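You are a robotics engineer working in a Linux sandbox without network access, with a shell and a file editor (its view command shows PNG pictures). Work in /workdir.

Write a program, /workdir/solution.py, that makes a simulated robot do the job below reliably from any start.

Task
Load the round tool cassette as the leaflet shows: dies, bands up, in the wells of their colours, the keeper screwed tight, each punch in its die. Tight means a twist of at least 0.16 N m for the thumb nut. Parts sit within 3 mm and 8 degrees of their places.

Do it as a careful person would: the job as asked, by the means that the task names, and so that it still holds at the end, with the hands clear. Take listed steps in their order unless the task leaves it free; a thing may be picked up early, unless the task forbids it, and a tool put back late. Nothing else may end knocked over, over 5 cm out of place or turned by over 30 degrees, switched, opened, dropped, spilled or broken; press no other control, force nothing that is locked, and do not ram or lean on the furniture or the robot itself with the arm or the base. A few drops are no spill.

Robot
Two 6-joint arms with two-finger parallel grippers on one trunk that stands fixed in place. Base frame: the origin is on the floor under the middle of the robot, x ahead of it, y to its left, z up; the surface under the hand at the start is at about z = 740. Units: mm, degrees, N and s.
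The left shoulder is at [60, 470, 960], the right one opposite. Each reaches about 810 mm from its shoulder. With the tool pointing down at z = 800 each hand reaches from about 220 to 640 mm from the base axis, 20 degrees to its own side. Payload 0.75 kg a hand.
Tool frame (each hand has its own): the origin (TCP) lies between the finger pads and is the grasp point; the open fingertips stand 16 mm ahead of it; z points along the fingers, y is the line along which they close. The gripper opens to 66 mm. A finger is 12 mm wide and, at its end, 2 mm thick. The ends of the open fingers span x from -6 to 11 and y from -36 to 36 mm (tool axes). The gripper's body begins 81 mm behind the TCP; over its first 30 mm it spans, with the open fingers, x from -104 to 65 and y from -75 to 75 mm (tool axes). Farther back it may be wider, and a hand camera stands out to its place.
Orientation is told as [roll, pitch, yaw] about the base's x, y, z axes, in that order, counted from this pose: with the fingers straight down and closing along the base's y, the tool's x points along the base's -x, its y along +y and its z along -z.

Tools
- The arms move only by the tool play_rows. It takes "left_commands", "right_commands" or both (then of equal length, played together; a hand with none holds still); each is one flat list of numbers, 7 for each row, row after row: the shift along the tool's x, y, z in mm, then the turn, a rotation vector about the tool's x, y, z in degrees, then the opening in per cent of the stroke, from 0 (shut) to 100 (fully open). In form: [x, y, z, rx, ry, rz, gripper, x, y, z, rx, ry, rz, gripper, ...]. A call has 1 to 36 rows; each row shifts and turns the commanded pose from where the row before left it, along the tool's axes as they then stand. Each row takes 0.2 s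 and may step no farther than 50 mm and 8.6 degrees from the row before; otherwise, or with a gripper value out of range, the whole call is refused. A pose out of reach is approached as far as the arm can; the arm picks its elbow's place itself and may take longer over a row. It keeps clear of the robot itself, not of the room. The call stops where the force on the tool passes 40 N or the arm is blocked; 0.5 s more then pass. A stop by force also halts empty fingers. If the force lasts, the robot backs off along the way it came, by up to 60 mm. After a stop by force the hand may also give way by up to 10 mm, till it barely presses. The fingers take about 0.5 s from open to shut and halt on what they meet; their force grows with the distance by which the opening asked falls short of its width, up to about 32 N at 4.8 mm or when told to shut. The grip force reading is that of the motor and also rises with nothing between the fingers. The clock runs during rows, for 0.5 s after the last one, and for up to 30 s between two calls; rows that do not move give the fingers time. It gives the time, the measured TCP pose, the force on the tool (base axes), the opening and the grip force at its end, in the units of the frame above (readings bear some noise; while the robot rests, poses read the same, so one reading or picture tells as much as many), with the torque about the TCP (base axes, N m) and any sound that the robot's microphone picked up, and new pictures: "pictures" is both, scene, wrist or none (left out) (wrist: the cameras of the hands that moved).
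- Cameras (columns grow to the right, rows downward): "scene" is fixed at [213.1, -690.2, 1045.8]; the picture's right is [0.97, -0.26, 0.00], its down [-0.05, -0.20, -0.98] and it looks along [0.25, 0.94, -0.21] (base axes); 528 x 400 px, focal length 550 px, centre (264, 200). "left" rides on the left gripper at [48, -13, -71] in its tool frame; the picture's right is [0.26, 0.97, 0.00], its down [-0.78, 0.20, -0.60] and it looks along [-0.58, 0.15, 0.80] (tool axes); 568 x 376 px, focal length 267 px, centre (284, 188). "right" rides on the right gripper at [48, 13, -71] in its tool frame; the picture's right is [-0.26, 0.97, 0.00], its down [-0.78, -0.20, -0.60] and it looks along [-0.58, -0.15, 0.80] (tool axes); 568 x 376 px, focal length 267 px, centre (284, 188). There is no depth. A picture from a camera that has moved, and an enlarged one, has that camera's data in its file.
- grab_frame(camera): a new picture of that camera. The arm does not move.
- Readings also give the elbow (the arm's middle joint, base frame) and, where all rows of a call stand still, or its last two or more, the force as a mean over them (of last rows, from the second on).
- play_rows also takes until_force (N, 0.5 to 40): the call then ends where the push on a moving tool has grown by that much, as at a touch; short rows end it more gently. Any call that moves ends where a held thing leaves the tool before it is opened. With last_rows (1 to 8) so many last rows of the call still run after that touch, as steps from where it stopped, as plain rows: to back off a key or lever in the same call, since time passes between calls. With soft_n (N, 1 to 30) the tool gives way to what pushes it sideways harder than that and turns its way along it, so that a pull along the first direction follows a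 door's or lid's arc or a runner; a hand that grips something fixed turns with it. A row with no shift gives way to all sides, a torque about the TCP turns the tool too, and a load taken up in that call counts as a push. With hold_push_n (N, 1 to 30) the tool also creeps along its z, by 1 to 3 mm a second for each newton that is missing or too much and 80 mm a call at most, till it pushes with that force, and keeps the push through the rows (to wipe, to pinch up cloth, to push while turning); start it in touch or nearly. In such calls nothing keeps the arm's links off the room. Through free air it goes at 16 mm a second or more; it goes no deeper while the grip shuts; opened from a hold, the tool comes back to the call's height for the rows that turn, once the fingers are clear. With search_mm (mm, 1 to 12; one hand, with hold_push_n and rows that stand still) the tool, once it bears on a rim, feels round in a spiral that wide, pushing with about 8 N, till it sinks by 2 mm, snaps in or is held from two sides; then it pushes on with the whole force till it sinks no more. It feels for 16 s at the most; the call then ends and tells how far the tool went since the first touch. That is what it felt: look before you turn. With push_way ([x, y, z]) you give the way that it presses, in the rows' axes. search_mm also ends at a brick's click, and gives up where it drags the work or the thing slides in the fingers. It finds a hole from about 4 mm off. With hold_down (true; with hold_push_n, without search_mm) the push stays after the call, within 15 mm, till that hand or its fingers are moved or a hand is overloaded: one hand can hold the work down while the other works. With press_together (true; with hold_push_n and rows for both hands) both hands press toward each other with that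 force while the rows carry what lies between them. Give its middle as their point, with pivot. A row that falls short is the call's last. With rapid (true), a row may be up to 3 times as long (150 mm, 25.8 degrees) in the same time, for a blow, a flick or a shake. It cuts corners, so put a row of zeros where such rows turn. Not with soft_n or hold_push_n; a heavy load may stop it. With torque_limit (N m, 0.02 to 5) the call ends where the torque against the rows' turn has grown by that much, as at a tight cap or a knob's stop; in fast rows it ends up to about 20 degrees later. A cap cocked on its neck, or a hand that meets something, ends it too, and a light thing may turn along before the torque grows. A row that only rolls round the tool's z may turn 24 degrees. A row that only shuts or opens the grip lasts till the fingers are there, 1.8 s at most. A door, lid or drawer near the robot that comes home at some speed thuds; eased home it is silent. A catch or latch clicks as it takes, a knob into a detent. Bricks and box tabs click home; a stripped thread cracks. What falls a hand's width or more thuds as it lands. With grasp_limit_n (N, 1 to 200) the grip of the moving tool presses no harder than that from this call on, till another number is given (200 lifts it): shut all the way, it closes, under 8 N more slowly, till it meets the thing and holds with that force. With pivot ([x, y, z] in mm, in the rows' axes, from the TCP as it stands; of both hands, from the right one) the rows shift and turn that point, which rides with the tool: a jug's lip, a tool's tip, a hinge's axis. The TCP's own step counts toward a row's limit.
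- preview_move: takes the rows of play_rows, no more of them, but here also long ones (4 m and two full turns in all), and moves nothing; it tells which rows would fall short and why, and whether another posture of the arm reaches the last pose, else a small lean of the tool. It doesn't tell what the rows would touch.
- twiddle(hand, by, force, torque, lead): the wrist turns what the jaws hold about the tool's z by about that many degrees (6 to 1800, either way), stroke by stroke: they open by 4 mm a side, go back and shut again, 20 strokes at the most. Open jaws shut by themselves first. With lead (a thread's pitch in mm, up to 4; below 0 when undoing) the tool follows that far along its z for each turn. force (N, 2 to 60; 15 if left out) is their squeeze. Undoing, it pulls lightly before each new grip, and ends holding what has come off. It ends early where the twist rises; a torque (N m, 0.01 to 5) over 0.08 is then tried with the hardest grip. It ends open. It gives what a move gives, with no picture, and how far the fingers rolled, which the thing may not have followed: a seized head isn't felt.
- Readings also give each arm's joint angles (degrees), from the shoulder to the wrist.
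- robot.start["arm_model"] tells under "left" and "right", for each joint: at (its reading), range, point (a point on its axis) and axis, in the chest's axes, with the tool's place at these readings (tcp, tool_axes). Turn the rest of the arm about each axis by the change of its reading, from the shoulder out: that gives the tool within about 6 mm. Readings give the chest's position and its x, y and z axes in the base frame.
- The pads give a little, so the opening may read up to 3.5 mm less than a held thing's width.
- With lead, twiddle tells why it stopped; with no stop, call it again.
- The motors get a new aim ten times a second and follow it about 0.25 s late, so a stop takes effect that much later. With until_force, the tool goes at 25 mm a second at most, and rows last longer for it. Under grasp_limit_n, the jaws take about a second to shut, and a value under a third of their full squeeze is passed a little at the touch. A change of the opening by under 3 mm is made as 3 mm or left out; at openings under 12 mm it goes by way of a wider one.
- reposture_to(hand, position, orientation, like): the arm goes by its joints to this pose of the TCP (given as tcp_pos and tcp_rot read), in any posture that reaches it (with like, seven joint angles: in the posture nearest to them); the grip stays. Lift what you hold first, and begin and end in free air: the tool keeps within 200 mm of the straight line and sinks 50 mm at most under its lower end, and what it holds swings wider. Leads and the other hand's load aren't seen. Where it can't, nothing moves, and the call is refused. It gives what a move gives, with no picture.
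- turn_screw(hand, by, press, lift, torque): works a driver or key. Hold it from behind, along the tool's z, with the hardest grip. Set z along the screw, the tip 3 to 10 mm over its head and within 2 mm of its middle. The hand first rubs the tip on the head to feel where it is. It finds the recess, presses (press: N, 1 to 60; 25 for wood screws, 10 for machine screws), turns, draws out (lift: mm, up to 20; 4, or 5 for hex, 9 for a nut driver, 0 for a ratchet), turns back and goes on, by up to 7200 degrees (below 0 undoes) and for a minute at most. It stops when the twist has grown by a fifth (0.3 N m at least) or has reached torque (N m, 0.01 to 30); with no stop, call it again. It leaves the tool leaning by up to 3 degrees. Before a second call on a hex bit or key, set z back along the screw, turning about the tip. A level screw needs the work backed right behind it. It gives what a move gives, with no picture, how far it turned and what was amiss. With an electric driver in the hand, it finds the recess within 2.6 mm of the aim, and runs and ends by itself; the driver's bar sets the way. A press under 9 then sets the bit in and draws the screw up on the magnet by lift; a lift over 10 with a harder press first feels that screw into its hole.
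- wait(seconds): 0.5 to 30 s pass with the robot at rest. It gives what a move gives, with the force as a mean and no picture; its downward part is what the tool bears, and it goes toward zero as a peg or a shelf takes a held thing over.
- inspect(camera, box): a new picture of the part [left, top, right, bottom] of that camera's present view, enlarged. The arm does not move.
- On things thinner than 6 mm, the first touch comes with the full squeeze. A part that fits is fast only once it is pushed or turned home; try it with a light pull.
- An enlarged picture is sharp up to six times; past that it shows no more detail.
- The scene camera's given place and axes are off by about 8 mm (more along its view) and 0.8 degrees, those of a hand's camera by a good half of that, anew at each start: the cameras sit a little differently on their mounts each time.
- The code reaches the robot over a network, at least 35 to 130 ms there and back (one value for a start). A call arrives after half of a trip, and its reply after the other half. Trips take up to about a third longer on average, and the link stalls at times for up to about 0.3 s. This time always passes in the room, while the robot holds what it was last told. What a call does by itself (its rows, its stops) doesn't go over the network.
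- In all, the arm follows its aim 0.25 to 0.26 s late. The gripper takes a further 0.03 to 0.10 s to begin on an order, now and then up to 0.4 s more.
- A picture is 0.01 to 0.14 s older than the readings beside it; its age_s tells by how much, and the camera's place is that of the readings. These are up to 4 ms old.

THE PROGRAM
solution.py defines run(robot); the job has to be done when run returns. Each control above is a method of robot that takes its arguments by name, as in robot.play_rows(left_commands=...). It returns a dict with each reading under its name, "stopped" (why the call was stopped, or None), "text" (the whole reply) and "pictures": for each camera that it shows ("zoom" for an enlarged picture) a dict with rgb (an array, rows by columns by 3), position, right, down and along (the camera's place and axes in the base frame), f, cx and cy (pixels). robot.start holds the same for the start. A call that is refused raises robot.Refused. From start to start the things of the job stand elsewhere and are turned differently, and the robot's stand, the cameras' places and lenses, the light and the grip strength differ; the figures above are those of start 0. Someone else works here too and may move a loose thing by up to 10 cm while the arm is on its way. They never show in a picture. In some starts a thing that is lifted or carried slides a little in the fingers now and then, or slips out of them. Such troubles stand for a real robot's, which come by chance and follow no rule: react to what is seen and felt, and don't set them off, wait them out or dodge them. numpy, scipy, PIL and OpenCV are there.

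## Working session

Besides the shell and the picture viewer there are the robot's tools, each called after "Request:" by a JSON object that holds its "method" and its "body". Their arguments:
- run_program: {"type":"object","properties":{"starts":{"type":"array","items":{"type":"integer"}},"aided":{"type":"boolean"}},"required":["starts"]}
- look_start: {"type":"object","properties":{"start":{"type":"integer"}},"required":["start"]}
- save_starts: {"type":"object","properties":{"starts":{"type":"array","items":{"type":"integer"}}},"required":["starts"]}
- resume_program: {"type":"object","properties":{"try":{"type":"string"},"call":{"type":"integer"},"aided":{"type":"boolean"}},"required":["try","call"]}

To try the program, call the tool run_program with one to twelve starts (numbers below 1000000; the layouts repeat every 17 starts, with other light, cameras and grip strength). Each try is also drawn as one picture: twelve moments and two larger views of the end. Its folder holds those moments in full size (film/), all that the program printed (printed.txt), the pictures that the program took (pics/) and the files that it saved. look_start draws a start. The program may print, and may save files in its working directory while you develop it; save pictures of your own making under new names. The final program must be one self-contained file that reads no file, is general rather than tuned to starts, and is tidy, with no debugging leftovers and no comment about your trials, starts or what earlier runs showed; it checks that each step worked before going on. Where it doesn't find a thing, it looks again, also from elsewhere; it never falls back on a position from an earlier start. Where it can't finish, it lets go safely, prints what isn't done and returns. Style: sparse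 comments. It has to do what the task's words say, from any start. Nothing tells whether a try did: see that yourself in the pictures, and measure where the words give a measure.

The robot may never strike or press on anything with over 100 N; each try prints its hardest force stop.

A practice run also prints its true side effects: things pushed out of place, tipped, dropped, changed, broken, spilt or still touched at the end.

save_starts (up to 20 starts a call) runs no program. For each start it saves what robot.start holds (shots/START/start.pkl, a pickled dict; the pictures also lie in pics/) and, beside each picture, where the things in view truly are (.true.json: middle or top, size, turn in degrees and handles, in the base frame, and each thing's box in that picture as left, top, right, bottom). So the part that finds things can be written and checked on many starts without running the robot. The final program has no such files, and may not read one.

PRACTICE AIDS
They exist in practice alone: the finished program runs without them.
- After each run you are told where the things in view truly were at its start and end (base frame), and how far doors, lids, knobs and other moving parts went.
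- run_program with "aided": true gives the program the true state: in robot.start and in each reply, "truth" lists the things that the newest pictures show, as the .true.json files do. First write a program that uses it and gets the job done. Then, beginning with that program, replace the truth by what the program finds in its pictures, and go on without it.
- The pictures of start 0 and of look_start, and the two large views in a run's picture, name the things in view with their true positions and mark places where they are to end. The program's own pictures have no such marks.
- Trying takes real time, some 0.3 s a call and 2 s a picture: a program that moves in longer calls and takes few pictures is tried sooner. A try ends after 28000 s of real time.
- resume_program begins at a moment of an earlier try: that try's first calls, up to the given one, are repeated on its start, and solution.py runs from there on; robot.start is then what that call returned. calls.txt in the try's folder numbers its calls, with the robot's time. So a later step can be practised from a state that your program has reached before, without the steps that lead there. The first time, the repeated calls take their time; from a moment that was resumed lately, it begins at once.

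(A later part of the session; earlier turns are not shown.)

```bash
cd /workdir && wc -l src/*.py && cat src/h_job.py
```

```text
   90 src/a_geom.py
  289 src/b_arm.py
  313 src/c_vision.py
  132 src/d_parts.py
  116 src/e_world.py
  207 src/f_bench.py
  193 src/g_find.py
  182 src/g_plan.py
  411 src/h_job.py
   54 src/rec.py
 1987 total
# ---------------------------------------------------------------- the job

# twists as the wrist reads them: the most for a free nut, the least for a tight one, and one that is plenty
FREE, TIGHT, PLENTY = 0.13, 0.16, 0.31
# where the nut's foot is held for a stroke of the wrist
STROKE_GRIP = np.array([0.5, 0.0, 16.0])


class Job(Bench):
    """Loads the cassette, one part after the other."""

    def __init__(self, robot):
        super().__init__(robot)
        self.planner, self.finder = Planner(self), Finder(self)
        self.twists, self.tight = [], False

    def undone(self):
        return [part for part in self.loading if part.state != 'seated' or (part is self.nut and not self.tight)]

    def lookout(self, arm, T, target, rise):
        """A pose over T from which the hand's camera has the target well in view."""
        T = above(T, rise)
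        back = max(apply(inv(T), target)[0] - 5, 0) / max(math.hypot(T[0, 0], T[1, 0]), 0.5)
        T = shifted(T, min(back, 70) * unit(T[:3, 0] * (1, 1, 0)))
        inward = unit((arm.chain.shoulder - T[:3, 3]) * (1, 1, 0))
        return next((U for U in (shifted(T, k * inward) for k in range(0, 60, 10)) if arm.reaches(U)), T)

    def see(self, arm, part, slack=5.0):
        """Look at the part, or at the base that it sits in; it is lost if it isn't there."""
        if part.state == 'askew':
            if norm((part.middle - self.base.middle)[:2]) < self.base.radius:
                self.observe(arm, self.base, 15.0)
            return self.check(arm.look(part.middle, part.size + 18), part)
        part = self.base if part.state == 'seated' else part
        view = self.observe(arm, part, slack) or self.observe(arm, part, 25.0)
        if not view:
            part.lose(part.middle)
            raise Blocked(f'the {part.name} is not where it was')
        return view

    def approach(self, arm, part, T, opening):
        """Go and look at the part from over the grip T. False if it stands so far off that T won't do."""
        arm.opening, before = opening, self.where(part)
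        self.travel(arm, self.lookout(arm, T, apply(before, part.height / 2 * EZ), 85))
        self.see(arm, part)
        moved = untwist(inv(before) @ self.where(part))
        return norm(moved[:3]) < 8 and norm(moved[3:6 if part.period else 5]) < 8

    def shut(self, arm, part, span):
        opening, arm.span = arm.opening, span
        arm.fingers(0.0)
        if abs(arm.gap + 0.7 - span) > 3.0:
            arm.fingers(opening)
            raise Blocked(f'the fingers did not close on the {part.name}')

    def grip(self, arm, part, axes, height):
        """Come down and shut the fingers on the part, this far along its axis."""
        first, at = self.where(part), height * EZ
        by_ends = abs(axes[:, 1] @ first[:3, 2]) > 0.7

        def goal():
            place = self.where(part)
            R = swing(first[:3, 2], place[:3, 2]) @ axes
            return pose(R, apply(place, at) - R @ part.pad)

        top = max(block[6] for block in part.blocks(first))
        arm.line(above(goal(), top - apply(first, at)[2] + 18))
        self.see(arm, part, 3.0)
        if by_ends:
            arm.line(shifted(goal(), (part.radius + 9) * EZ), 8)
            arm.settle(shifted(goal(), (part.radius + 9) * EZ), PAD, 0.8)
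        arm.line(goal(), 12)
        log('at grip', apply(goal(), PAD) - apply(arm.tool(), PAD))
        arm.settle(goal(), PAD, 1.0 if part is self.nut else 1.5, 3)
        self.shut(arm, part, part.height if by_ends else part.width)
        grasp = inv(arm.tool()) @ self.where(part)
        square = swing(grasp[:3, 2], unit(grasp[:3, 2] * (EY if by_ends else 1 - EY))) @ grasp[:3, :3]
        arm.load, arm.grasp = part, pose(square, apply(grasp, at) * (1, 0, 1) - square @ at)

    def rise(self, arm, straight, to):
        arm.corner(shifted(arm.tool(), straight * EZ), to, 13)

    def pick(self, part):
        """Take the part. Gives the hand, and where to rest the part if it can't go straight to its seat."""
        for _ in range(3):
            self.wall = max([LEAFLET] + [apply(p.T, p.skin())[:, 0].max() + 5 for p in (self.base, part)])
            arm, T, opening, rest = self.planner.pick(part)
            axis, height = part.T[:3, 2], apply(inv(part.T) @ T, part.pad)[2]
            if self.approach(arm, part, T, opening) or self.placed(part):
                break
        if self.placed(part):
            return arm, None
        self.planner.missed.append((arm, T))
        self.grip(arm, part, swing(axis, part.T[:3, 2]) @ T[:3, :3], height)
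        self.planner.missed.clear()
        sunk = 0 if part.state == 'loose' else part.mouth_z - part.seat_z + 5
        part.state = 'held'
        self.rise(arm, sunk + 15, above(arm.tool(), sunk + 45))
        self.weigh_up(arm)
        return arm, rest

    def slipping(self, arm):
        """Whether the held part has slid so far that the pads barely have it."""
        pad = apply(inv(arm.grasp), arm.load.pad)
        return pad[2] > arm.load.height + 0.5 or norm(pad[:2]) > 6

    def release(self, arm, spare):
        arm.relax()
        place, arm.load = arm.tool() @ arm.grasp, None
        arm.fingers(arm.span + spare)
        return place

    def withdraw(self, arm, part, target):
        self.rise(arm, part.height - part.hold + 14, self.lookout(arm, arm.tool(), target, 55))

    def set_down(self, arm, rests):
        """Stand or lay the held part on the table, in the first of these ways that will do."""
        part = arm.load
        for rest in rests + self.planner.anyhow(arm):
            places = [rest @ pose(rot(EZ * a)) for a in range(0, 360, 10)]
            if self.planner.put(arm, shifted(places, 3 * EZ)) is not None:
                break
        else:
            raise Blocked(f'there is no way to set the {part.name} down')
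        n = self.planner.put(arm, shifted(places, 3 * EZ), self.planner.afterwards(part, rest))
        part.relay_cost += 2
        goal = lambda: places[n] @ inv(arm.grasp)
        self.travel(arm, above(goal(), 45))
        self.weigh_up(arm)
        arm.line(shifted(goal(), 8 * EZ), 12)
        arm.line(shifted(goal(), -4 * EZ), 4, learn=False)
        log('down', untwist(inv(places[n]) @ arm.tool() @ arm.grasp))
        place, pitch = self.release(arm, 16), pitch_of(rest)
        part.put(place[:3, 3], bearing(place[:3, 2 if pitch == 90 else 0]), pitch, 5.0, 4.0)
        self.withdraw(arm, part, part.middle)
        self.see(arm, part)

    def turns(self, part):
        """The turns about its axis at which the part fits its seat."""
        if part is self.punches['yellow']:
            return self.dies['yellow'].turn + np.arange(0, 360, 60)
        return np.arange(0, 360, part.period or 10)

    def hover(self, arm, T):
        """Come down to T, again if the held part's foot ends up to one side."""
        foot = arm.grasp[:3, 3]
        for again in range(4):
            if again:
                arm.line(shifted(T, 14 * EZ), 14, rest=0)
            arm.line(T, 8)
            miss = apply(T, foot) - apply(arm.tool(), foot)
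            log('hover', miss, rotvec(T[:3, :3] @ arm.tool()[:3, :3].T))
            if norm(miss[:2]) < 0.7 + 0.15 * again and abs(miss[2]) < 2.5:
                break

    def lower(self, arm, seat, height, slack):
        """Lower the held part to `height` over its seat, stirring it where it catches. True if it got there."""
        part = arm.load
        goal = lambda aside=0, turn=0: shifted(seat @ pose(rot(EZ * turn)) @ inv(arm.grasp), aside + height * EZ)
        left = lambda: apply(inv(seat) @ arm.tool(), arm.grasp[:3, 3])
        arm.line(goal(), 4.5, learn=False)
        for radius in (1.2, 2.4, None):
            log('lowered', height, left(), arm.reply[arm.side + '_force'])
            if left()[2] < height + slack or radius is None:
                return left()[2] < height + slack
            turn = 2.5 * radius * (part is self.keeper or part is self.punches['yellow'])
            ring = [goal(radius * heading(a), turn * math.sin(math.radians(1.5 * a))) for a in range(0, 720, 45)]
            arm.follow([arm.joints(T) for T in ring + [goal()]], learn=False)

    def look_past(self, arm, T):
        """The held keeper hides the base, so see the base from one side of the pose T."""
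        for side in (1, -1):
            aside = shifted(T, side * 95 * unit(T[:3, 1] * (1, 1, 0)))
            if arm.reaches(aside):
                self.travel(arm, aside)
                if self.observe(arm, self.base):
                    return
        self.base.lose(self.base.middle)
        raise Blocked('the base is not where it was')

    def insert(self, arm):
        """Bring the held part into its seat. False if it does not go in as it is held."""
        part = arm.load
        depth, clear = part.mouth_z - part.seat_z, self.summit() - part.seat_z
        seat = lambda turn=None: self.base.T @ self.seat(part, turn)
        goal = lambda height: shifted(seat() @ inv(arm.grasp), height * EZ)
        best_of = lambda turns: self.planner.put(arm, [shifted(seat(turn), (part.drop + 1.5) * EZ) for turn in turns],
                                                 limit=part.relay_cost + 3)
        for again in range(4):
            if part is self.punches['yellow']:
                self.find_flats(arm)
            turns, before = self.turns(part), self.base.T
            n = best_of(turns)
            if n is None or self.slipping(arm):
                return False
            part.turn = turns[n]
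            over = self.lookout(arm, goal(0), apply(seat(), depth * EZ), clear + 22)
            if part is self.keeper:
                self.look_past(arm, over)
                self.travel(arm, goal(clear + 14))
            else:
                self.travel(arm, over)
                self.see(arm, self.base)
            self.weigh_up(arm)
            if norm((self.base.T - before)[:3, 3]) > 15 or best_of([part.turn]) is None or self.slipping(arm):
                continue
            if part is not self.keeper:
                arm.corner(goal(clear + 15), goal(depth + 15))
                self.observe(arm, self.base)
                self.weigh_up(arm)
            self.hover(arm, goal(depth + 3))
            if part is self.nut:
                down = self.lower(arm, seat(), depth - 7, 9.0)
                if down and norm((arm.tool() @ arm.grasp - seat())[:2, 3]) < 1.8 + 0.4 * again:
                    return True
            elif self.lower(arm, seat(), depth - 8, 4.5) and self.lower(arm, seat(), part.drop - 5, 10 - part.drop / 2):
                return True
            arm.line(shifted(arm.tool(), (clear + 10) * EZ), 13)
            self.weigh_up(arm)
        return False

    def let_go(self, arm):
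        """Leave the held part in its seat, and see how it sits."""
        part = arm.load
        self.release(arm, 9)
        part.state, part.pitch = 'seated', 0
        self.withdraw(arm, part, apply(self.where(part), part.height / 2 * EZ))
        self.check(self.see(arm, self.base), part)

    def tighten(self, arm):
        """Turn on in small steps till the twist is plenty or the pads slip in the hardest grip. Gives the twist."""
        twists = []
        while len(twists) < 11 and arm.gap > self.nut.width - 2:
            arm.roll(arm.chain.inverse(arm.aim)[5] + 2.5)
            twists.append(arm.twist())
            if sum(twists[-3:]) / 3 >= PLENTY:
                log('tighten', np.array(twists), 'plenty', arm.q[5], arm.gap, arm.reply[arm.side + '_finger_force'])
                return sum(twists[-3:]) / 3
        log('tighten', np.array(twists), sum(twists[-6:]) / 6, arm.q[5], arm.gap, arm.reply[arm.side + '_finger_force'])
        return sum(twists[-6:]) / 6

    def stroke(self, arm):
        """Turn the nut as far as the wrist goes, slowly when it is nearly down. Gives the twist if it is tight."""
        near = self.nut.askew[2, 3] - self.base.T[2, 3] < self.nut.seat_z + 1.8
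        step = 4.6 if near else 9.2
        while arm.q[5] < 145 and arm.gap > self.nut.width - 2:
            free = arm.roll(min(arm.chain.inverse(arm.aim)[5] + 34.9 * step, 160), step, torque_limit=0.11)
            log('stroke', near, round(arm.q[5]), free, round(arm.twist(), 2), untwist(inv(self.nut.askew) @ arm.tool() @ arm.grasp)[:3], arm.gap)
            if arm.q[5] < 148 and (not free or (near and arm.twist() > TIGHT)):
                felt = self.tighten(arm)
                if felt >= TIGHT:
                    return felt
        return 0.0

    def regrip(self, arm, angle):
        """Roll back to this angle with open fingers and take the nut anew, in line with the wrist."""
        nut = self.nut
        arm.relax()
        arm.fingers(nut.width + 14)
        arm.roll(angle)
        if not self.weigh_up(arm):
            raise Blocked('the nut is not seen on the stud')
        nut.askew = arm.tool() @ arm.grasp
        axes = swing(arm.tool()[:3, 2], -EZ) @ arm.tool()[:3, :3]
        miss = arm.grasp[:3, 3] - STROKE_GRIP
        log('regrip', miss, untwist(inv(self.base.T @ self.seat(nut)) @ nut.askew), rotvec(axes @ arm.tool()[:3, :3].T))
        if norm(miss[:2]) > 1.3 or abs(miss[2]) > 2.5:
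            self.hover(arm, pose(axes, nut.askew[:3, 3] - axes @ STROKE_GRIP))
        self.shut(arm, nut, nut.width)
        arm.grasp = inv(arm.tool()) @ nut.askew
        if nut.askew[2, 3] - self.base.T[2, 3] > STUD_TOP - 2.7:
            arm.line(shifted(arm.tool(), -5 * EZ), 4.5, learn=False)

    def screw(self, arm):
        """Run the held nut down with strokes of the wrist. The sooner the pads slip, the more grips it is tightened in."""
        nut, fresh = self.nut, self.nut.state == 'held'
        nut.state, nut.askew = 'askew', arm.tool() @ arm.grasp
        self.twists = [] if fresh else self.twists
        self.belief.loosen(self.base.name, [4, 4, 0, 6])
        for n in range(20):
            felt = self.tighten(arm) if self.twists else self.stroke(arm)
            self.twists = self.twists + [felt] if felt >= FREE else []
            if fresh and not n and norm((arm.tool() @ arm.grasp - nut.askew)[:2, 3]) > 5.5:
                arm.roll(-160)
                nut.state = 'held'
                raise Blocked('the nut has slid off the stud')
            self.tight = max(self.twists, default=0) >= max(PLENTY - 0.012 * (len(self.twists) - 1), TIGHT)
            if self.tight:
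                print(f'The wrist reads a twist of {max(self.twists):.2f} N m at the nut.')
                break
            self.regrip(arm, -160 + 50 * (len(self.twists) % 4))
            tell(self, nut, self.base)
        self.let_go(arm)

    def placed(self, part):
        """Whether the part is in its seat or, if it is the nut, on its stud."""
        if part is not self.nut or part.state != 'askew':
            return part.state == 'seated'
        off = untwist(inv(self.base.T @ self.seat(part)) @ part.askew)
        return norm(off[:2]) < 4.5 and off[2] < 9.0 and norm(off[3:5]) < 15

    def hold(self, part, slant):
        """Grip a part that sits on the base."""
        arm, T = self.planner.hold(part, slant)
        if not self.approach(arm, part, T, part.width + 12):
            raise Blocked(f'the {part.name} has moved')
        self.grip(arm, part, T[:3, :3], part.hold)
        return arm

    def tow(self, shift):
        """Draw the base over the mat by the keeper's hub."""
        arm = self.hold(self.keeper, 50)
        start = arm.tool()
        for _ in range(4):
            left = shift - (arm.tool() - start)[:3, 3] * (1, 1, 0)
            log('tow', shift, left, arm.tool()[:3, 3] - start[:3, 3], arm.reply[arm.side + '_force'])
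            if norm(left) < 4:
                break
            arm.send([shifted(arm.aim, left * k) for k in np.linspace(0.1, 1, 10)])
        moved = (arm.tool() - start)[:3, 3]
        self.belief.x[self.belief.slots[self.base.name][:2]] += moved[:2]
        self.belief.loosen(self.base.name, [3, 3, 0, 5])
        self.let_go(arm)

    def advance(self, part):
        """Bring the part one step nearer to its place."""
        arm = next((arm for arm in self.arms if arm.load), None)
        if arm and arm.load is part and self.insert(arm):
            (self.screw if part is self.nut else self.let_go)(arm)
        elif arm:
            self.set_down(arm, self.planner.places(arm.load))
        elif part is self.nut and self.planner.berth() is not None:
            self.tow(self.planner.berth())
        elif self.placed(part):
            self.screw(self.hold(part, 0))
        else:
            arm, rest = self.pick(part)
            if rest is not None:
                self.set_down(arm, [rest] + self.planner.places(part))

    def recover(self):
        """After a mishap: see what the hands still hold, and bring them clear."""
        reply = self.robot.wait(seconds=1.0)
        for arm in self.arms:
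            arm.note(reply)
            self.belief.loosen(arm.side, 0.1 * arm.ERRORS)
            part = arm.load
            if part and part.state != 'held':
                self.release(arm, 9)
            elif part and arm.gap < arm.span - 6:
                arm.load = None
                part.lose(apply(arm.tool(), arm.grasp[:3, 3]))
            if arm.tool()[2, 3] < TABLE + 130:
                self.rise(arm, 35, self.lookout(arm, arm.tool(), arm.tool()[:3, 3], 70))
            if arm.load:
                self.weigh_up(arm)

    def attempt(self, step, *args):
        """Do a step; if it fails, say why and get clear. True if it went through."""
        for _ in range(3):
            try:
                step(*args)
                return step != self.recover
            except (Blocked, self.robot.Refused) as trouble:
                print(trouble)
                log('TROUBLE', trouble)
                step, args = self.recover, ()
        return False

    def begin(self):
        for arm in self.arms:
            self.find_camera(arm)
        self.finder.survey(self.parts)
        tell(self, *self.parts); save_state(self)

    def search(self, part):
        """Look for the part and the base. If that fails, another part may have been taken for it: look for all anew."""
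        self.finder.survey([self.base, part])
        part.doubted = False
        if 'lost' in (part.state, self.base.state):
            others = [other for other in self.loading if other.state == 'loose']
            for other in others:
                other.lose(None)
            self.finder.survey([self.base, part, *others])

    def load(self):
        """Work on the first part that is not in its place, till all are or one has had too many tries."""
        tries, failures = dict.fromkeys(self.loading, 0), 0
        while self.undone() and tries[self.undone()[0]] < 20:
            part = self.undone()[0]
            tries[part] += 1
            if 'lost' in (part.state, self.base.state):
                self.attempt(self.search, part)
                tries[part] += 7 * ('lost' in (part.state, self.base.state))
            else:
                failures = 0 if self.attempt(self.advance, part) else failures + 1
            if failures >= 3 and part.state in ('loose', 'askew'):
                part.lose(part.middle)
                part.doubted, failures = True, 0
            tell(self, part, self.base); save_state(self)

    def finish(self):
        for arm in self.arms:
            for _ in range(3):
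                if arm.load:
                    self.attempt(self.set_down, arm, self.planner.places(arm.load))
        for arm in self.arms:
            self.attempt(self.park, arm)
        left = [part.name + ' (not found)' * (part.state == 'lost') for part in self.undone()]
        print('Not done: ' + ', '.join(left) if left else 'The cassette is loaded.')
```

```bash
cd /workdir && cat src/a_geom.py src/b_arm.py
```

```text
"""Loads the round tool cassette: dies, keeper, thumb nut, punches."""
import itertools
import math

import cv2
import numpy as np
from scipy.spatial import ConvexHull
from scipy.spatial.transform import Rotation

EX, EY, EZ = np.eye(3)
DOWN = np.diag([-1.0, 1.0, -1.0])


# ---------------------------------------------------------------- geometry

def unit(v):
    v = np.asarray(v, float)
    return v / np.maximum(np.linalg.norm(v, axis=-1, keepdims=True), 1e-12)


def norm(v):
    return float(np.linalg.norm(v))


def rot(v):
    return cv2.Rodrigues(np.radians(np.asarray(v, float)))[0]


def rotvec(R):
    return Rotation.from_matrix(R).as_rotvec(degrees=True)


def heading(deg):
    return np.array([math.cos(math.radians(deg)), math.sin(math.radians(deg)), 0.0])


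def bearing(v):
    return math.degrees(math.atan2(v[1], v[0]))


def wrap(deg, period=360.0):
    return (deg + period / 2) % period - period / 2


def swing(a, b):
    """The least rotation that turns direction a into b."""
    c = np.cross(a, b)
    return rot(unit(c) * math.degrees(math.atan2(norm(c), np.dot(a, b))))


def pose(R=None, p=(0, 0, 0)):
    T = np.eye(4)
    if R is not None:
        T[:3, :3] = R
    T[:3, 3] = p
    return T


def inv(T):
    return pose(T[:3, :3].T, -T[:3, :3].T @ T[:3, 3])


def apply(T, X):
    return np.asarray(X, float) @ T[:3, :3].T + T[:3, 3]


def twist(v):
    return pose(rot(v[3:]), v[:3])


def untwist(T):
    return np.r_[T[:3, 3], rotvec(T[:3, :3])]


def shifted(T, d):
    T = np.array(T)
    T[..., :3, 3] += d
    return T


def blend(A, B, s):
    turn = rot(s * rotvec(B[:3, :3] @ A[:3, :3].T))
    return pose(turn @ A[:3, :3], A[:3, 3] + s * (B[:3, 3] - A[:3, 3]))


def hand_axes(yaw, lean):
    """Fingers down, leaning by `lean` so that they point along `yaw`."""
    return rot(EZ * yaw) @ rot(-EY * lean) @ DOWN


# ---------------------------------------------------------------- the arms

def turns(axis, deg):
    """Rotations about the y (1) or z (2) axis, for an array of angles."""
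    a = np.radians(deg)
    R = np.zeros(np.shape(a) + (3, 3))
    i, j = (axis + 1) % 3, (axis + 2) % 3
    R[..., axis, axis] = 1
    R[..., i, i] = R[..., j, j] = np.cos(a)
    R[..., j, i], R[..., i, j] = np.sin(a), -np.sin(a)
    return R


class Chain:
    """Waist, shoulder, elbow, forearm roll, wrist pitch and wrist roll of one arm."""

    def __init__(self, model, chest):
        point, tcp = apply(chest, model['point']), apply(chest, model['tcp'])
        self.shoulder, upper = point[1], point[3] - point[1]
        self.upper, self.fore, self.hand = norm(upper), norm(point[5] - point[3]), norm(tcp - point[5])
        bend = math.degrees(math.acos(upper[2] / self.upper)) - model['at'][1]
        limits = np.delete(model['range'], 2, axis=0) + np.array([0, bend, -bend, 0, 0, 0])[:, None]
        self.low = np.maximum(limits[:, 0] + 6, [-110, -60, 20, -100, 15, -180])
        self.high = np.minimum(limits[:, 1] - [6, 2, 6, 6, 6, 6], [110, 90, 140, 100, 120, 180])

    def forward(self, q):
        q = np.moveaxis(np.asarray(q, float), -1, 0)
        waist = turns(2, q[0])
        fore = waist @ turns(1, q[1] + q[2])
        T = np.zeros(q.shape[1:] + (4, 4))
        T[..., :3, :3] = fore @ turns(2, q[3]) @ turns(1, q[4]) @ turns(2, q[5])
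        T[..., :3, 3] = (self.shoulder + self.upper * (waist @ turns(1, q[1]))[..., 2]
                         + self.fore * fore[..., 2] + self.hand * T[..., :3, 2])
        T[..., 3, 3] = 1
        return T

    def inverse(self, T):
        """Joint angles; a pose out of reach gives a straight elbow."""
        w = np.moveaxis(T[..., :3, 3] - self.hand * T[..., :3, 2] - self.shoulder, -1, 0)
        cos = ((w ** 2).sum(0) - self.upper ** 2 - self.fore ** 2) / (2 * self.upper * self.fore)
        elbow = np.arccos(np.clip(cos, -1, 1))
        shoulder = np.arctan2(np.hypot(w[0], w[1]), w[2]) - np.arctan2(
            self.fore * np.sin(elbow), self.upper + self.fore * np.cos(elbow))
        waist = np.arctan2(w[1], w[0])
        fore = turns(2, np.degrees(waist)) @ turns(1, np.degrees(shoulder + elbow))
        M = np.swapaxes(fore, -1, -2) @ T[..., :3, :3]
        return np.degrees(np.stack([waist, shoulder, elbow, np.arctan2(M[..., 1, 2], M[..., 0, 2]),
                                    np.arccos(np.clip(M[..., 2, 2], -1, 1)),
                                    np.arctan2(M[..., 2, 1], -M[..., 2, 0])], -1))

    def room(self, q):
        """Degrees left to the nearest joint limit."""
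        return np.minimum(q - self.low, self.high - q).min(-1)

    def jacobian(self, q, point=(0, 0, 0)):
        T = self.forward(q + np.vstack([np.zeros(6), 0.01 * np.eye(6)]))
        p = T[:, :3, :3] @ np.asarray(point, float) + T[:, :3, 3]
        return np.c_[p[1:] - p[0], rotvec(T[1:, :3, :3] @ T[0, :3, :3].T)].T / 0.01


class Belief:
    """One Kalman filter for the errors of both arms and the places of the parts."""

    def __init__(self):
        self.x, self.P, self.slots = np.zeros(0), np.zeros((0, 0)), {}

    def reset(self, name, value, sigma):
        if name not in self.slots:
            self.slots[name] = np.arange(len(value)) + len(self.x)
            self.x, self.P = np.pad(self.x, (0, len(value))), np.pad(self.P, (0, len(value)))
        i = self.slots[name]
        self.x[i], self.P[i], self.P[:, i] = value, 0, 0
        self.loosen(name, sigma)

    def loosen(self, name, sigma):
        i = self.slots[name]
        self.P[i, i] += np.square(sigma)

    def __getitem__(self, name):
        return self.x[self.slots[name]]

    def linearise(self, names, model, x):
        """The pose that `model` predicts from the state x, and its slopes as twists."""
        split = lambda y: [y[self.slots[name]] for name in names]
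        T, J = model(*split(x)), np.zeros((6, len(x)))
        for i in np.concatenate([self.slots[name] for name in names]):
            y = x.copy()
            y[i] += 0.01
            J[:, i] = untwist(inv(T) @ model(*split(y))) / 0.01
        return T, J

    def predict(self, names, model):
        T, J = self.linearise(names, model, self.x)
        return T, J @ self.P @ J.T

    def update(self, names, model, seen, noise):
        x = self.x
        for _ in range(3):
            T, J = self.linearise(names, model, x)
            gain = self.P @ J.T @ np.linalg.inv(J @ self.P @ J.T + noise)
            x = self.x + gain @ (J @ (x - self.x) - untwist(inv(seen) @ T))
        self.x, self.P = x, self.P - gain @ J @ self.P
        self.P = (self.P + self.P.T) / 2


def between(A, B):
    """Poses from A (left out) to B, no farther apart than a row may step."""
    step = untwist(inv(A) @ B)
    n = math.ceil(max(norm(step[:3]) / 49.5, norm(step[3:]) / 8.5, 1e-6))
    return [blend(A, B, (i + 1) / n) for i in range(n)]


class Blocked(Exception):
    """A step could not be done as planned."""


class Arm:
    """Moves one hand to true poses, making up for the joints' offsets, friction and sag."""

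    STROKE = 66.0
    FRICTION = np.array([0.14, 1.1, 0.38, 0.15, 0.2, 0.12])
    # joint offsets, camera mount, shift of the whole arm, bending of the joints under their load
    ERRORS = np.r_[[2, 1.5, 1.5, 3, 3, 3], [4, 4, 6, 0.4, 0.4, 0.5], [2, 2, 4], [0, 0.04, 0.06, 0.1, 0.1, 0]]

    def __init__(self, robot, side, belief):
        self.robot, self.side, self.belief = robot, side, belief
        self.sign = 1 if side == 'left' else -1
        start = robot.start
        self.chain = Chain(start['arm_model'][side], pose(np.array(start['chest axes']).T, start['chest position']))
        belief.reset(side, 0 * self.ERRORS, self.ERRORS)
        self.note(start)
        camera = View(start['pictures'][side]).T
        self.mount = pose(self.read[:3, :3].T @ camera[:3, :3], (48.0, -12.6 * self.sign, -71.1))
        self.camera_shift = (self.read @ self.mount - camera)[:3, 3]
        self.gains = white_balance(View(start['pictures'][side]))
        self.opening, self.load, self.grasp, self.span = self.STROKE, None, None, 0.0
        self.play = np.c_[np.zeros(6), self.FRICTION]
        self.play_cov = np.array([np.diag([0.0, (0.03 + 0.12 * f) ** 2]) for f in self.FRICTION])
        self.lose_aim()

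    def note(self, reply):
        get = lambda name: reply[self.side + '_' + name]
        self.read = pose(Rotation.from_euler('xyz', get('tcp_rot'), degrees=True).as_matrix() @ DOWN, get('tcp_pos'))
        self.q, self.gap, self.reply = self.chain.inverse(self.read), get('finger_gap'), reply

    def lose_aim(self):
        """After the robot has steered by itself, the commanded pose is only known roughly."""
        self.aim = self.read.copy()
        self.play[:, 0] = 0
        self.play_cov[:, 0, 0] = 1.0
        self.play_cov[:, 0, 1] = self.play_cov[:, 1, 0] = 0

    def offsets(self, q, errors):
        lever = (self.chain.forward(q + 0.01 * np.eye(6))[:, 2, 3] - self.chain.forward(q)[2, 3]) / 0.01
        return errors[:6] + errors[15:] * lever

    def tool(self, q=None, errors=None):
        q = self.q if q is None else q
        errors = self.belief[self.side] if errors is None else errors
        return shifted(self.chain.forward(q + self.offsets(q, errors)), errors[12:15])

    def eye(self, errors=None):
        errors = self.belief[self.side] if errors is None else errors
        return self.mount @ twist(errors[6:12])

    def joints(self, T):
        """The readings at which the tool truly stands at T (one pose or many)."""
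        errors = self.belief[self.side]
        T = np.array(T)
        T[..., :3, 3] -= errors[12:15]
        q = self.chain.inverse(T)
        return q - (self.offsets(q - errors[:6], errors) if q.ndim == 1 else errors[:6])

    def reaches(self, T):
        q = self.joints(T)
        return (self.chain.room(q) >= 0) & (q[..., 2] + self.belief[self.side][2] > 12)

    def send(self, aims, **options):
        for first in range(0, len(aims), 36):
            rows = []
            for T in aims[first:first + 36]:
                rows += [*untwist(inv(self.aim) @ T), 100 * self.opening / self.STROKE]
                self.aim = T
            self.note(self.robot.play_rows(**{self.side + '_commands': [float(v) for v in rows]}, **options))
            if self.reply['stopped'] or 'out of reach' in self.reply['text']:
                self.lose_aim()
                raise Blocked(f"{self.side} hand: {self.reply['stopped'] or 'out of reach'}")

    def follow(self, path, rest=1, learn=True, **options):
        """Play a path of joint readings, each joint's command leading it by its friction."""
        start, lead = self.q, self.chain.inverse(self.aim) - self.q
        aims, way, mark = [self.aim], np.zeros(6), start
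        for q in path:
            moving = np.abs(q - mark) > 0.04
            way, mark = np.where(moving, np.sign(q - mark), way), np.where(moving, q, mark)
            lead = np.where(way != 0, self.play[:, 0] + way * self.play[:, 1], lead)
            aims += between(aims[-1], self.chain.forward(q + lead))
        self.send(aims[1:] + aims[-1:] * rest, **options)
        travel = np.abs(self.q - start)
        self.belief.loosen(self.side, np.r_[0.004 * np.sqrt(travel + travel[:3].sum()), np.zeros(15)])
        self.play_cov[:, 0, 0] += 0.03 ** 2 + (0.008 * norm(travel[:5]) + 0.002 * travel[5]) ** 2
        for j in np.flatnonzero(way) if learn else ():
            if travel[j] > 0.08 or way[j] * (path[-1][j] - self.q[j]) > 0.06:
                h, P = np.array([1.0, way[j]]), self.play_cov[j]
                gain = P @ h / (h @ P @ h + 0.08 ** 2)
                self.play[j] += gain * np.clip(path[-1][j] + lead[j] - self.q[j] - h @ self.play[j], -3, 3)
                P -= np.outer(gain, h @ P)
        self.play[:, 1] = np.clip(self.play[:, 1], 0.5 * self.FRICTION, 2 * self.FRICTION)

    def straight(self, start, goal, step=25.0):
        """A path along a straight line that slows down towards its end."""
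        d = untwist(inv(start) @ goal)
        n = math.ceil(1.5 * max(norm(d[:3]) / step, norm(d[3:]) / 7, 0.1))
        return [self.joints(blend(start, goal, math.sin(math.pi / 2 * (k + 1) / n))) for k in range(n)]

    def sweep(self, corners):
        """A path through these joint readings that starts and ends gently."""
        fine = np.vstack([np.linspace(a, b, 20, endpoint=False) for a, b in zip(corners, corners[1:])] + [corners[-1]])
        T = self.chain.forward(fine)
        shift = np.linalg.norm(np.diff(T[:, :3, 3], axis=0), axis=1)
        turn = np.linalg.norm(rotvec(T[1:, :3, :3] @ np.swapaxes(T[:-1, :3, :3], 1, 2)), axis=1)
        rows = np.r_[0, np.cumsum(np.maximum(np.maximum(shift / 40, turn / 7.8), 1e-6))]
        speed = np.r_[0.4, np.ones(max(math.ceil(rows[-1] - 1.2), 0)), 0.6, 0.2]
        at = np.cumsum(speed) / speed.sum() * rows[-1]
        return list(np.array([np.interp(at, rows, joint) for joint in fine.T]).T)

    def line(self, goal, step=25.0, **options):
        self.follow(self.straight(self.tool(), goal, step), **options)

    def corner(self, first, goal, step=25.0):
        self.follow(self.straight(self.tool(), first, step) + self.straight(first, goal))

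    def settle(self, goal, point, within, tries=5):
        """Nudge the joints till `point` of the tool stands over its place; its height matters little."""
        weight = np.array([3, 3, 0.4, 1.5, 1.5, 1.0])
        for left in range(tries, -1, -1):
            now = self.tool()
            miss = np.r_[apply(goal, point) - apply(now, point), rotvec(goal[:3, :3] @ now[:3, :3].T)]
            if not left or (norm(miss[:2]) < within and abs(miss[2]) < 2.5 and norm(miss[3:]) < 1.2):
                return norm(miss[:2])
            A = np.vstack([weight[:, None] * self.chain.jacobian(self.q, point), np.diag([1, 4, 2, 1, 1, 1])])
            self.follow([self.q + np.linalg.lstsq(A, np.r_[weight * miss, np.zeros(6)], rcond=None)[0]])

    def relax(self):
        """Stop pressing on whatever the hand touches, but do not turn the wrist back."""
        q = np.r_[(self.q + self.play[:, 0])[:5], self.chain.inverse(self.aim)[5]]
        self.send(between(self.aim, self.chain.forward(q)))

    def roll(self, to, step=23.9, **options):
        """Turn the wrist alone. False if the torque stopped it."""
        by = to - self.chain.inverse(self.aim)[5]
        n = math.ceil(abs(by) / step + 1e-6)
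        try:
            self.send([self.aim @ pose(rot(EZ * by * min(k, n) / n)) for k in range(1, n + 2)], **options)
        except Blocked:
            if 'torque' not in (self.reply['stopped'] or ''):
                raise
        return not self.reply['stopped']

    def twist(self):
        """The torque against the wrist's roll, the joint's own friction included."""
        return -np.dot(self.reply[self.side + '_torque'], self.read[:3, 2])

    def fingers(self, opening, **options):
        self.opening = min(opening, self.STROKE)
        self.send([self.aim] * 2, **options)

    def look(self, at=None, radius=0.0):
        """A picture from the hand; with `at`, an enlarged one of that ball."""
        if at is None:
            picture = self.robot.grab_frame(camera=self.side)['pictures'][self.side]
        else:
            wide = View(self.robot.start['pictures'][self.side])
            wide.T = self.tool() @ self.eye()
            ring = at + radius * np.array([wide.T[:3, :2] @ heading(a)[:2] for a in range(0, 360, 45)])
            uv = wide.project(ring)
            low, high = np.clip(uv.min(0), 0, wide.size - 40), np.clip(uv.max(0), 40, wide.size)
            box = [float(v) for v in (*low, *np.maximum(high, low + 20))]
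            picture = self.robot.inspect(camera=self.side, box=box)['pictures']['zoom']
        return self.own(View(picture, self.gains))

    def own(self, view):
        """Give a picture from this hand its true camera pose."""
        if view.arm is None:
            view.arm, self.q = self, self.chain.inverse(shifted(view.T, self.camera_shift) @ inv(self.mount))
        view.T = self.tool() @ self.eye()
        return view
```

```bash
cd /workdir && cat src/d_parts.py src/f_bench.py
```

```text
# ---------------------------------------------------------------- the parts

WELLS = {'red': 90.0, 'yellow': 210.0, 'blue': 330.0}
WELL_RING, BASE_TOP, POST_TOP, STUD_TOP = 33.0, 18.0, 46.0, 58.0
TIP_LENGTH = 16.0
TIP_WIDTH = {'red': 14.0, 'yellow': 13.0, 'blue': 7.0}


def base_shape():
    s = Shape()
    s.solid(59.9, 0, BASE_TOP - 0.8)
    s.solid(7.5, BASE_TOP, POST_TOP - 0.8)
    s.solid(3.7, POST_TOP, STUD_TOP - 0.8)
    for colour, angle in WELLS.items():
        at = WELL_RING * heading(angle)
        s.circle(22.4, BASE_TOP, colour, 1, at)
        s.circle(18.43, BASE_TOP, colour, -1, at)
    s.circle(59.2, BASE_TOP, weight=0.5)
    s.circle(3.0, STUD_TOP, weight=0.5)
    return s


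def die_shape(colour):
    s = Shape()
    s.solid(17.0, 1.0, 25.0)
    s.circle(17.05, 15.0, colour, 1)
    s.circle(17.05, 23.1, colour, -1)
    s.circle(16.0, 26.0)
    s.circle(17.0, 25.0, weight=0.5)
    s.circle(17.0, 1.0, weight=0.5)
    s.circle(16.0, 0.0)
    if colour == 'yellow':
        s.hexagon(15.4, 26.0)
    else:
        s.circle(TIP_WIDTH[colour] / 2 + 1.22, 26.0)
    s.flank(17.05, 15.0, 23.0, colour)
    s.flank(17.0, 1.0, 15.0, weight=0.5)
    return s


def punch_shape(colour):
    s = Shape()
    r = TIP_WIDTH[colour] / 2
    s.solid(9.0, TIP_LENGTH + 0.4, 61.0)
    s.solid(r, 0.3, TIP_LENGTH + 0.4)
    s.circle(9.05, 46.0, colour, 1)
    s.circle(9.05, 58.1, colour, -1)
    s.circle(8.0, 62.0)
    s.circle(9.0, 61.0, weight=0.5)
    s.circle(9.0, TIP_LENGTH + 0.4)
    s.flank(9.05, 46.0, 58.0, colour)
    s.flank(9.0, TIP_LENGTH, 46.0)
    if colour != 'yellow':
        s.circle(r, 0.3)
        s.flank(r, 0.5, TIP_LENGTH)
    return s


def hexagon_tip_shape():
    s = Shape()
    s.solids = punch_shape('yellow').solids
    s.hexagon(TIP_WIDTH['yellow'], 0.0)
    for angle in range(0, 360, 60):
        corner = heading(angle) * TIP_WIDTH['yellow'] / math.sqrt(3)
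        s.line(corner, corner + TIP_LENGTH * EZ)
    return s


def keeper_shape(holes=True):
    s = Shape()
    s.solid(49.0, 0.5, 4.3, bores=[(WELL_RING * heading(angle)[:2], 10.0) for angle in WELLS.values()])
    s.solid(13.0, 4.3, 16.3)
    s.circle(48.4, 5.0, weight=0.5)
    s.circle(49.0, 4.3)
    s.circle(49.0, 0.5, weight=0.5)
    s.circle(12.3, 17.0)
    s.circle(13.0, 5.0, weight=0.5)
    s.flank(13.0, 5.0, 16.0)
    if holes:
        s.hexagon(15.8, 17.0)
        for angle in WELLS.values():
            s.circle(11.1, 5.0, at=WELL_RING * heading(angle))
    return s


def nut_shape():
    s = Shape()
    s.solid(15.0, 6.0, 15.3)
    s.solid(8.0, 0.3, 6.0)
    s.circle(15.25, 6.0, 'brass', weight=0.5)
    s.circle(14.37, 16.0)
    s.circle(5.28, 16.0)
    s.circle(8.0, 0.3)
    s.flank(15.25, 6.0, 15.0, 'brass')
    return s


def stand_shape():
    s = Shape()
    for x in range(-48, 49, 24):
        s.solid(25.0, 0.0, 23.0, (x, 0))
    top = [(73, -28, 24), (73, 28, 24), (-73, 28, 24), (-73, -28, 24)]
    for a, b in zip(top, top[1:] + top[:1]):
        s.line(a, b, 'brass')
    for x, r in ((-45, 7.7), (0, 8.2), (45, 4.2)):
        s.circle(r, 24.0, 'dark', at=(x, 0), weight=0.5)
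    return s


def finger_corners(gap, grow=0.0):
    """Corners of both fingers in the tool frame, level by level from the tip."""
    levels = [(15.2, -1.3, 8.5, 0.0, 1.8), (-7.0, -8.5, 13.0, 1.8, 11.8), (-24.0, -15.0, 19.0, 3.5, 21.0),
              (-47.0, -27.0, 28.0, 5.5, 29.0), (-62.0, -22.0, 22.0, 6.0, 29.0)]
    return [np.array([[(x, side * (gap / 2 + y), z + grow) for x in (back - grow, front + grow)
                       for y in (inner - grow, outer + grow)] for z, back, front, inner, outer in levels])
            for side in (1, -1)]


def finger_hulls(gap):
    return [Hull(corners.reshape(-1, 3)) for corners in finger_corners(gap, 0.8)]


def fingers_shape(gap):
    s = Shape()
    rim = np.array([(12.8, 11.58, -7.0), (8.45, 1.62, 15.04), (8.45, 0.03, 15.04),
                    (-1.25, -0.13, 14.68), (-14.05, 3.44, -21.0)]) + gap / 2 * EY
    for points in (rim, (rim * (1, -1, 1))[::-1]):
            s.line(a, b, 'dark')
    return s


# ---------------------------------------------------------------- seeing and moving

class Bench:
    """The two arms, the parts, and the ways to look at them and to move among them."""

    def __init__(self, robot):
        self.robot, self.belief = robot, Belief()
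        self.arms = [Arm(robot, side, self.belief) for side in ('left', 'right')]
        part = lambda *args: Part(self.belief, *args)
        self.base, self.stand = part('base', base_shape()), part('stand', stand_shape())
        self.keeper, self.nut = part('keeper', keeper_shape()), part('nut', nut_shape())
        self.dies = {c: part('die', die_shape(c), c) for c in WELLS}
        self.punches = {c: part('punch', punch_shape(c), c) for c in ('yellow', 'red', 'blue')}
        self.loading = [*self.dies.values(), self.keeper, self.nut, *self.punches.values()]
        self.parts = [self.base, self.stand, *self.loading]
        self.wall = LEAFLET

    def seat(self, part, turn=None):
        """The part's place in the frame of the base."""
        at = WELL_RING * heading(WELLS[part.colour]) if part.colour else np.zeros(3)
        return pose(rot(EZ * (part.turn if turn is None else turn)), at + part.seat_z * EZ)

    def where(self, part):
        return self.base.T @ self.seat(part) if part.state == 'seated' else part.T

    def summit(self):
        """How high the base stands with all that sits in it."""
        return max([STUD_TOP] + [part.seat_z + part.height for part in self.loading if part.state == 'seated'])

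    def shape_of(self, part):
        """The base is seen together with what sits in it."""
        if part is not self.base:
            return part.shape
        shape = base_shape()
        for p in self.loading:
            if p.state == 'seated':
                shape.add(keeper_shape(holes=False) if p is self.keeper else p.shape, self.seat(p))
        return shape

    def blocks(self, *without):
        return [block for part in self.parts if part.state not in ('lost', 'held') and part not in without
                for block in part.blocks(self.where(part))]

    def sight(self, view, part):
        """Tell the view which known things may hide this part."""
        arm = view.arm
        others = [p for p in self.parts if p is not part
                  and (p.state in ('loose', 'askew') or (p.state == 'seated' and part is not self.base))]
        view.blockers = [(inv(arm.eye()), finger) for finger in finger_hulls(arm.gap)]
        view.blockers += [(inv(view.T) @ self.where(p), p.shape) for p in others]
        if arm.load and arm.load is not part:
            view.blockers.append((inv(arm.eye()) @ arm.grasp, arm.load.shape))
        return view

    def find_camera(self, arm):
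        """Where the camera sits on the hand, from how it sees the fingers at two openings."""
        wide = arm.own(View(self.robot.start['pictures'][arm.side], arm.gains)), fingers_shape(arm.gap)
        arm.fingers(24)
        narrow = arm.look(apply(arm.tool(), 3 * EX), 40), fingers_shape(arm.gap)
        model = lambda errors: inv(arm.eye(errors))
        prior, cov = self.belief.predict([arm.side], model)
        pairs, freedom = [], 4 * cov + 0.03 * np.eye(6)
        for depth in range(-24, 25, 2):
            C = slide(*wide, shifted(prior, depth * unit(prior[:3, 3])), 18)[0]
            first = refine(*wide, C, C, freedom, 1.0)
            pairs.append((first, refine(*narrow, first[0], first[0], freedom / 16, 0.6)))
        for C, info, score in max(pairs, key=lambda pair: pair[0][2] + pair[1][2] - 0.002 * surprise(prior, cov, *pair[0][:2]) ** 2):
            if score > 0.5:
                self.belief.update([arm.side], model, C, noise_of(info, C))
            log('camera', arm.side, round(score, 2), self.belief[arm.side][6:12])

    def in_camera(self, arm, part):
        model = lambda errors, place: inv(arm.tool(errors=errors) @ arm.eye(errors)) @ part.model(place)
        return [arm.side, part.name], model

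    def match(self, view, part, reach):
        """Fit the part near where it is expected: its pose, the information and the score of the fit."""
        names, model = self.in_camera(view.arm, part)
        prior, cov = self.belief.predict(names, model)
        shape, freedom = self.shape_of(part), 4 * cov + np.diag(np.square([5, 5, 3, 0.7, 0.7, 4]))
        C, info, score = locate(self.sight(view, part), shape, prior, cov, reach, freedom)
        if not part.period or part.pitch or part.kind == 'punch':
            return C, info, score
        doubt = math.sqrt(cov[5, 5])
        T = spin(view, shape, C, min(part.period, 30 + 5 * doubt))
        turned = refine(view, shape, T, T, freedom, 0.8)
        if doubt > 25:
            self.belief.x[self.belief.slots[part.name][3]] += untwist(inv(prior) @ turned[0])[5]
        return turned if doubt > 25 or turned[2] > score + (0.02 if doubt > 3 else 0.06) else (C, info, score)

    def accept(self, view, part, C, info, score):
        """Tell the filter about a good fit. A part that has moved must not upset what is known of the arm."""
        names, model = self.in_camera(view.arm, part)
        prior, cov = self.belief.predict(names, model)
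        miss, odd = untwist(inv(C) @ prior), surprise(prior, cov, C, info)
        log('fit', part.name, part.pitch, round(score, 2), 'miss', miss, 'surprise', round(odd, 1))
        dump(view, self.shape_of(part), C)
        if score < 0.42:
            return False
        if odd > 4.5:
            self.belief.loosen(part.name, [norm(miss[:3]), norm(miss[:3]), 0, norm(miss[3:])])
            odd = surprise(*self.belief.predict(names, model), C, info)
        if odd > 9:
            return False
        self.belief.update(names, model, C, noise_of(info, C) * max(1, odd / 3.5) ** 2)
        return True

    def observe(self, arm, part, slack=5.0):
        """Look closely at the part where it should be. Gives the view if it is there."""
        cov = self.belief.predict(*self.in_camera(arm, part))[1]
        reach = min(3 * math.sqrt(np.linalg.eigvalsh(cov[:3, :3])[-1]) + slack, 45.0)
        view = arm.look(part.middle, part.size + reach)
        return arm.own(view) if self.accept(view, part, *self.match(view, part, reach)) else None

    def fit_tilted(self, view, part, prior, about, cov, tilts):
        """Fit a part that may have tipped about the pose `about` (its own frame)."""
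        best = locate(view, part.shape, prior, cov, 6.0, cov)
        if best[2] < 0.55:
            starts = [slide(view, part.shape, prior @ about @ pose(rot(tilt)) @ inv(about), 14)[0] for tilt in tilts]
            other = max((refine(view, part.shape, T, T, 9 * cov, 2.0) for T in starts), key=lambda fit: fit[2])
            best = other if other[2] > best[2] + 0.04 else best
        dump(view, part.shape, best[0])
        return best[0], best[2]

    def judge(self, part, T):
        """Note a part that was seen at T as seated or as askew."""
        off = untwist(inv(self.base.T @ self.seat(part)) @ T)
        turn = wrap(off[5], part.period) if part.period else 0.0
        fits = norm(off[:2]) < 2.8 and abs(off[2]) < (1.8 if part is self.nut else 2.5) and norm(off[3:5]) < 5
        log('judge', part.name, off, fits)
        if fits and part is self.dies['yellow']:
            part.turn += turn
        level = unit(np.cross(T[:3, 2], EZ)) if not part.period and abs(T[2, 2]) < 0.99 else T[:3, 1]
        part.state, part.askew = 'seated' if fits else 'askew', pose(swing(T[:3, 1], level) @ T[:3, :3], T[:3, 3])

    def check(self, view, part):
        """Measure how a part that is seated or askew really sits. It is lost if it isn't there."""
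        prior = self.where(part)
        cov = np.diag(np.square([0.7, 0.7, 2.5, 1.5, 1.5, 5] if part.state == 'seated' else [2, 2, 3, 4, 4, 5]))
        tilts = [0 * EZ] + [14 * heading(a) for a in range(0, 360, 60)]
        about = pose(None, part.height / 2 * EZ)
        C, score = self.fit_tilted(self.sight(view, part), part, inv(view.T) @ prior, about, cov, tilts)
        log('check', part.name, round(score, 2), untwist(inv(prior) @ view.T @ C))
        if score < 0.4:
            part.lose(prior[:3, 3])
            raise Blocked(f'the {part.name} is not seen where it was left')
        self.judge(part, view.T @ C)

    def weigh_up(self, arm):
        """Measure how the held part sits in the fingers. False if it can't be made out."""
        part = arm.load
        view = self.sight(arm.look(apply(arm.tool() @ arm.grasp, part.height / 2 * EZ), part.size + 9), part)
        about = pose(arm.grasp[:3, :3].T, apply(inv(arm.grasp), part.pad))
        ways = np.array([untwist(about @ twist(0.01 * way) @ inv(about)) / 0.01 for way in np.diag([3, 0.6, 3, 1, 6, 1])])
        cov = ways.T @ ways + np.diag([0, 0, 0, 0, 0, 4.0])
        C, score = self.fit_tilted(view, part, inv(arm.eye()) @ arm.grasp, about, cov, [EY * a for a in range(-32, 33, 8)])
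        log('held', part.name, round(score, 2), untwist(inv(inv(arm.eye()) @ arm.grasp) @ C), 'gap', arm.gap)
        if score > 0.42:
            arm.grasp = arm.eye() @ C
        return score > 0.42

    def find_flats(self, arm):
        """Measure how the hexagon tip of the held punch is turned."""
        view = self.sight(arm.look(apply(arm.tool() @ arm.grasp, 8 * EZ), 17), arm.load)
        shape, prior = hexagon_tip_shape(), inv(arm.eye()) @ arm.grasp
        C = spin(view, shape, prior, 60)
        C, _, score = refine(view, shape, C, C, np.diag(np.square([0.4, 0.4, 0.6, 0.05, 0.05, 6])), 0.8)
        log('flats', round(score, 2), untwist(inv(prior) @ C))
        dump(view, shape, C)
        if score > 0.3:
            arm.grasp = arm.grasp @ pose(rot(EZ * wrap(untwist(inv(prior) @ C)[5], 60)))

    def park(self, arm):
        home = pose(hand_axes(-25 * arm.sign, 0), (270, 440 * arm.sign, 1090))
        if norm((arm.tool() - home)[:3, 3]) > 50:
            self.fly(arm, home)

    def travel(self, arm, goal):
        self.park(next(other for other in self.arms if other is not arm))
        self.fly(arm, goal)

    def fly(self, arm, goal):
        """Rise clear, swing over by the joints and come down to the goal."""
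        skin = np.vstack([hand_skin(arm.gap), apply(arm.grasp, arm.load.skin())]) if arm.load else hand_skin(arm.gap)
        blocks, now, best = self.blocks(), arm.tool(), None
        least = 72 - min((skin @ T[2, :3]).min() for T in (now, goal))
        for level in [0] * (norm((goal - now)[:2, 3]) < 60) + [least + more for more in (0, 25, 60, 110, 170)]:
            ends = []
            for T in (now, goal):
                rise = max(TABLE + level - T[2, 3], 0)
                inward = unit((arm.chain.shoulder - T[:3, 3]) * (1, 1, 0))
                tops = [shifted(T, rise * EZ + k * rise * inward) for k in (0, 0.15, 0.4, 0.8)]
                ends.append(next((top for top in tops if arm.joints(top)[2] > min(22, arm.joints(T)[2] - 0.1)), tops[-1]))
            path = arm.sweep(np.array([arm.q] + [arm.joints(T) for T in (*ends, goal)]))
            poses = np.array([now] + [arm.tool(q) for q in path])
            gaps = clearance(poses, skin, blocks, self.wall).min(1)
            wanted = [gap - 3 + 0.2 * np.linalg.norm(poses[:, :3, 3] - T[:3, 3], axis=1)
                      for gap, T in ((gaps[0], now), (gaps[-1], goal))]
            room = (gaps - np.minimum(np.minimum(*wanted), 22)).min()
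            if best is None or room > best[0]:
                best = room, path
            if room >= 0:
                break
        log('travel', arm.side, goal[:3, 3], 'level', round(level), 'room', round(best[0], 1), 'rows', len(best[1]))
        arm.follow(best[1], rest=2)
```

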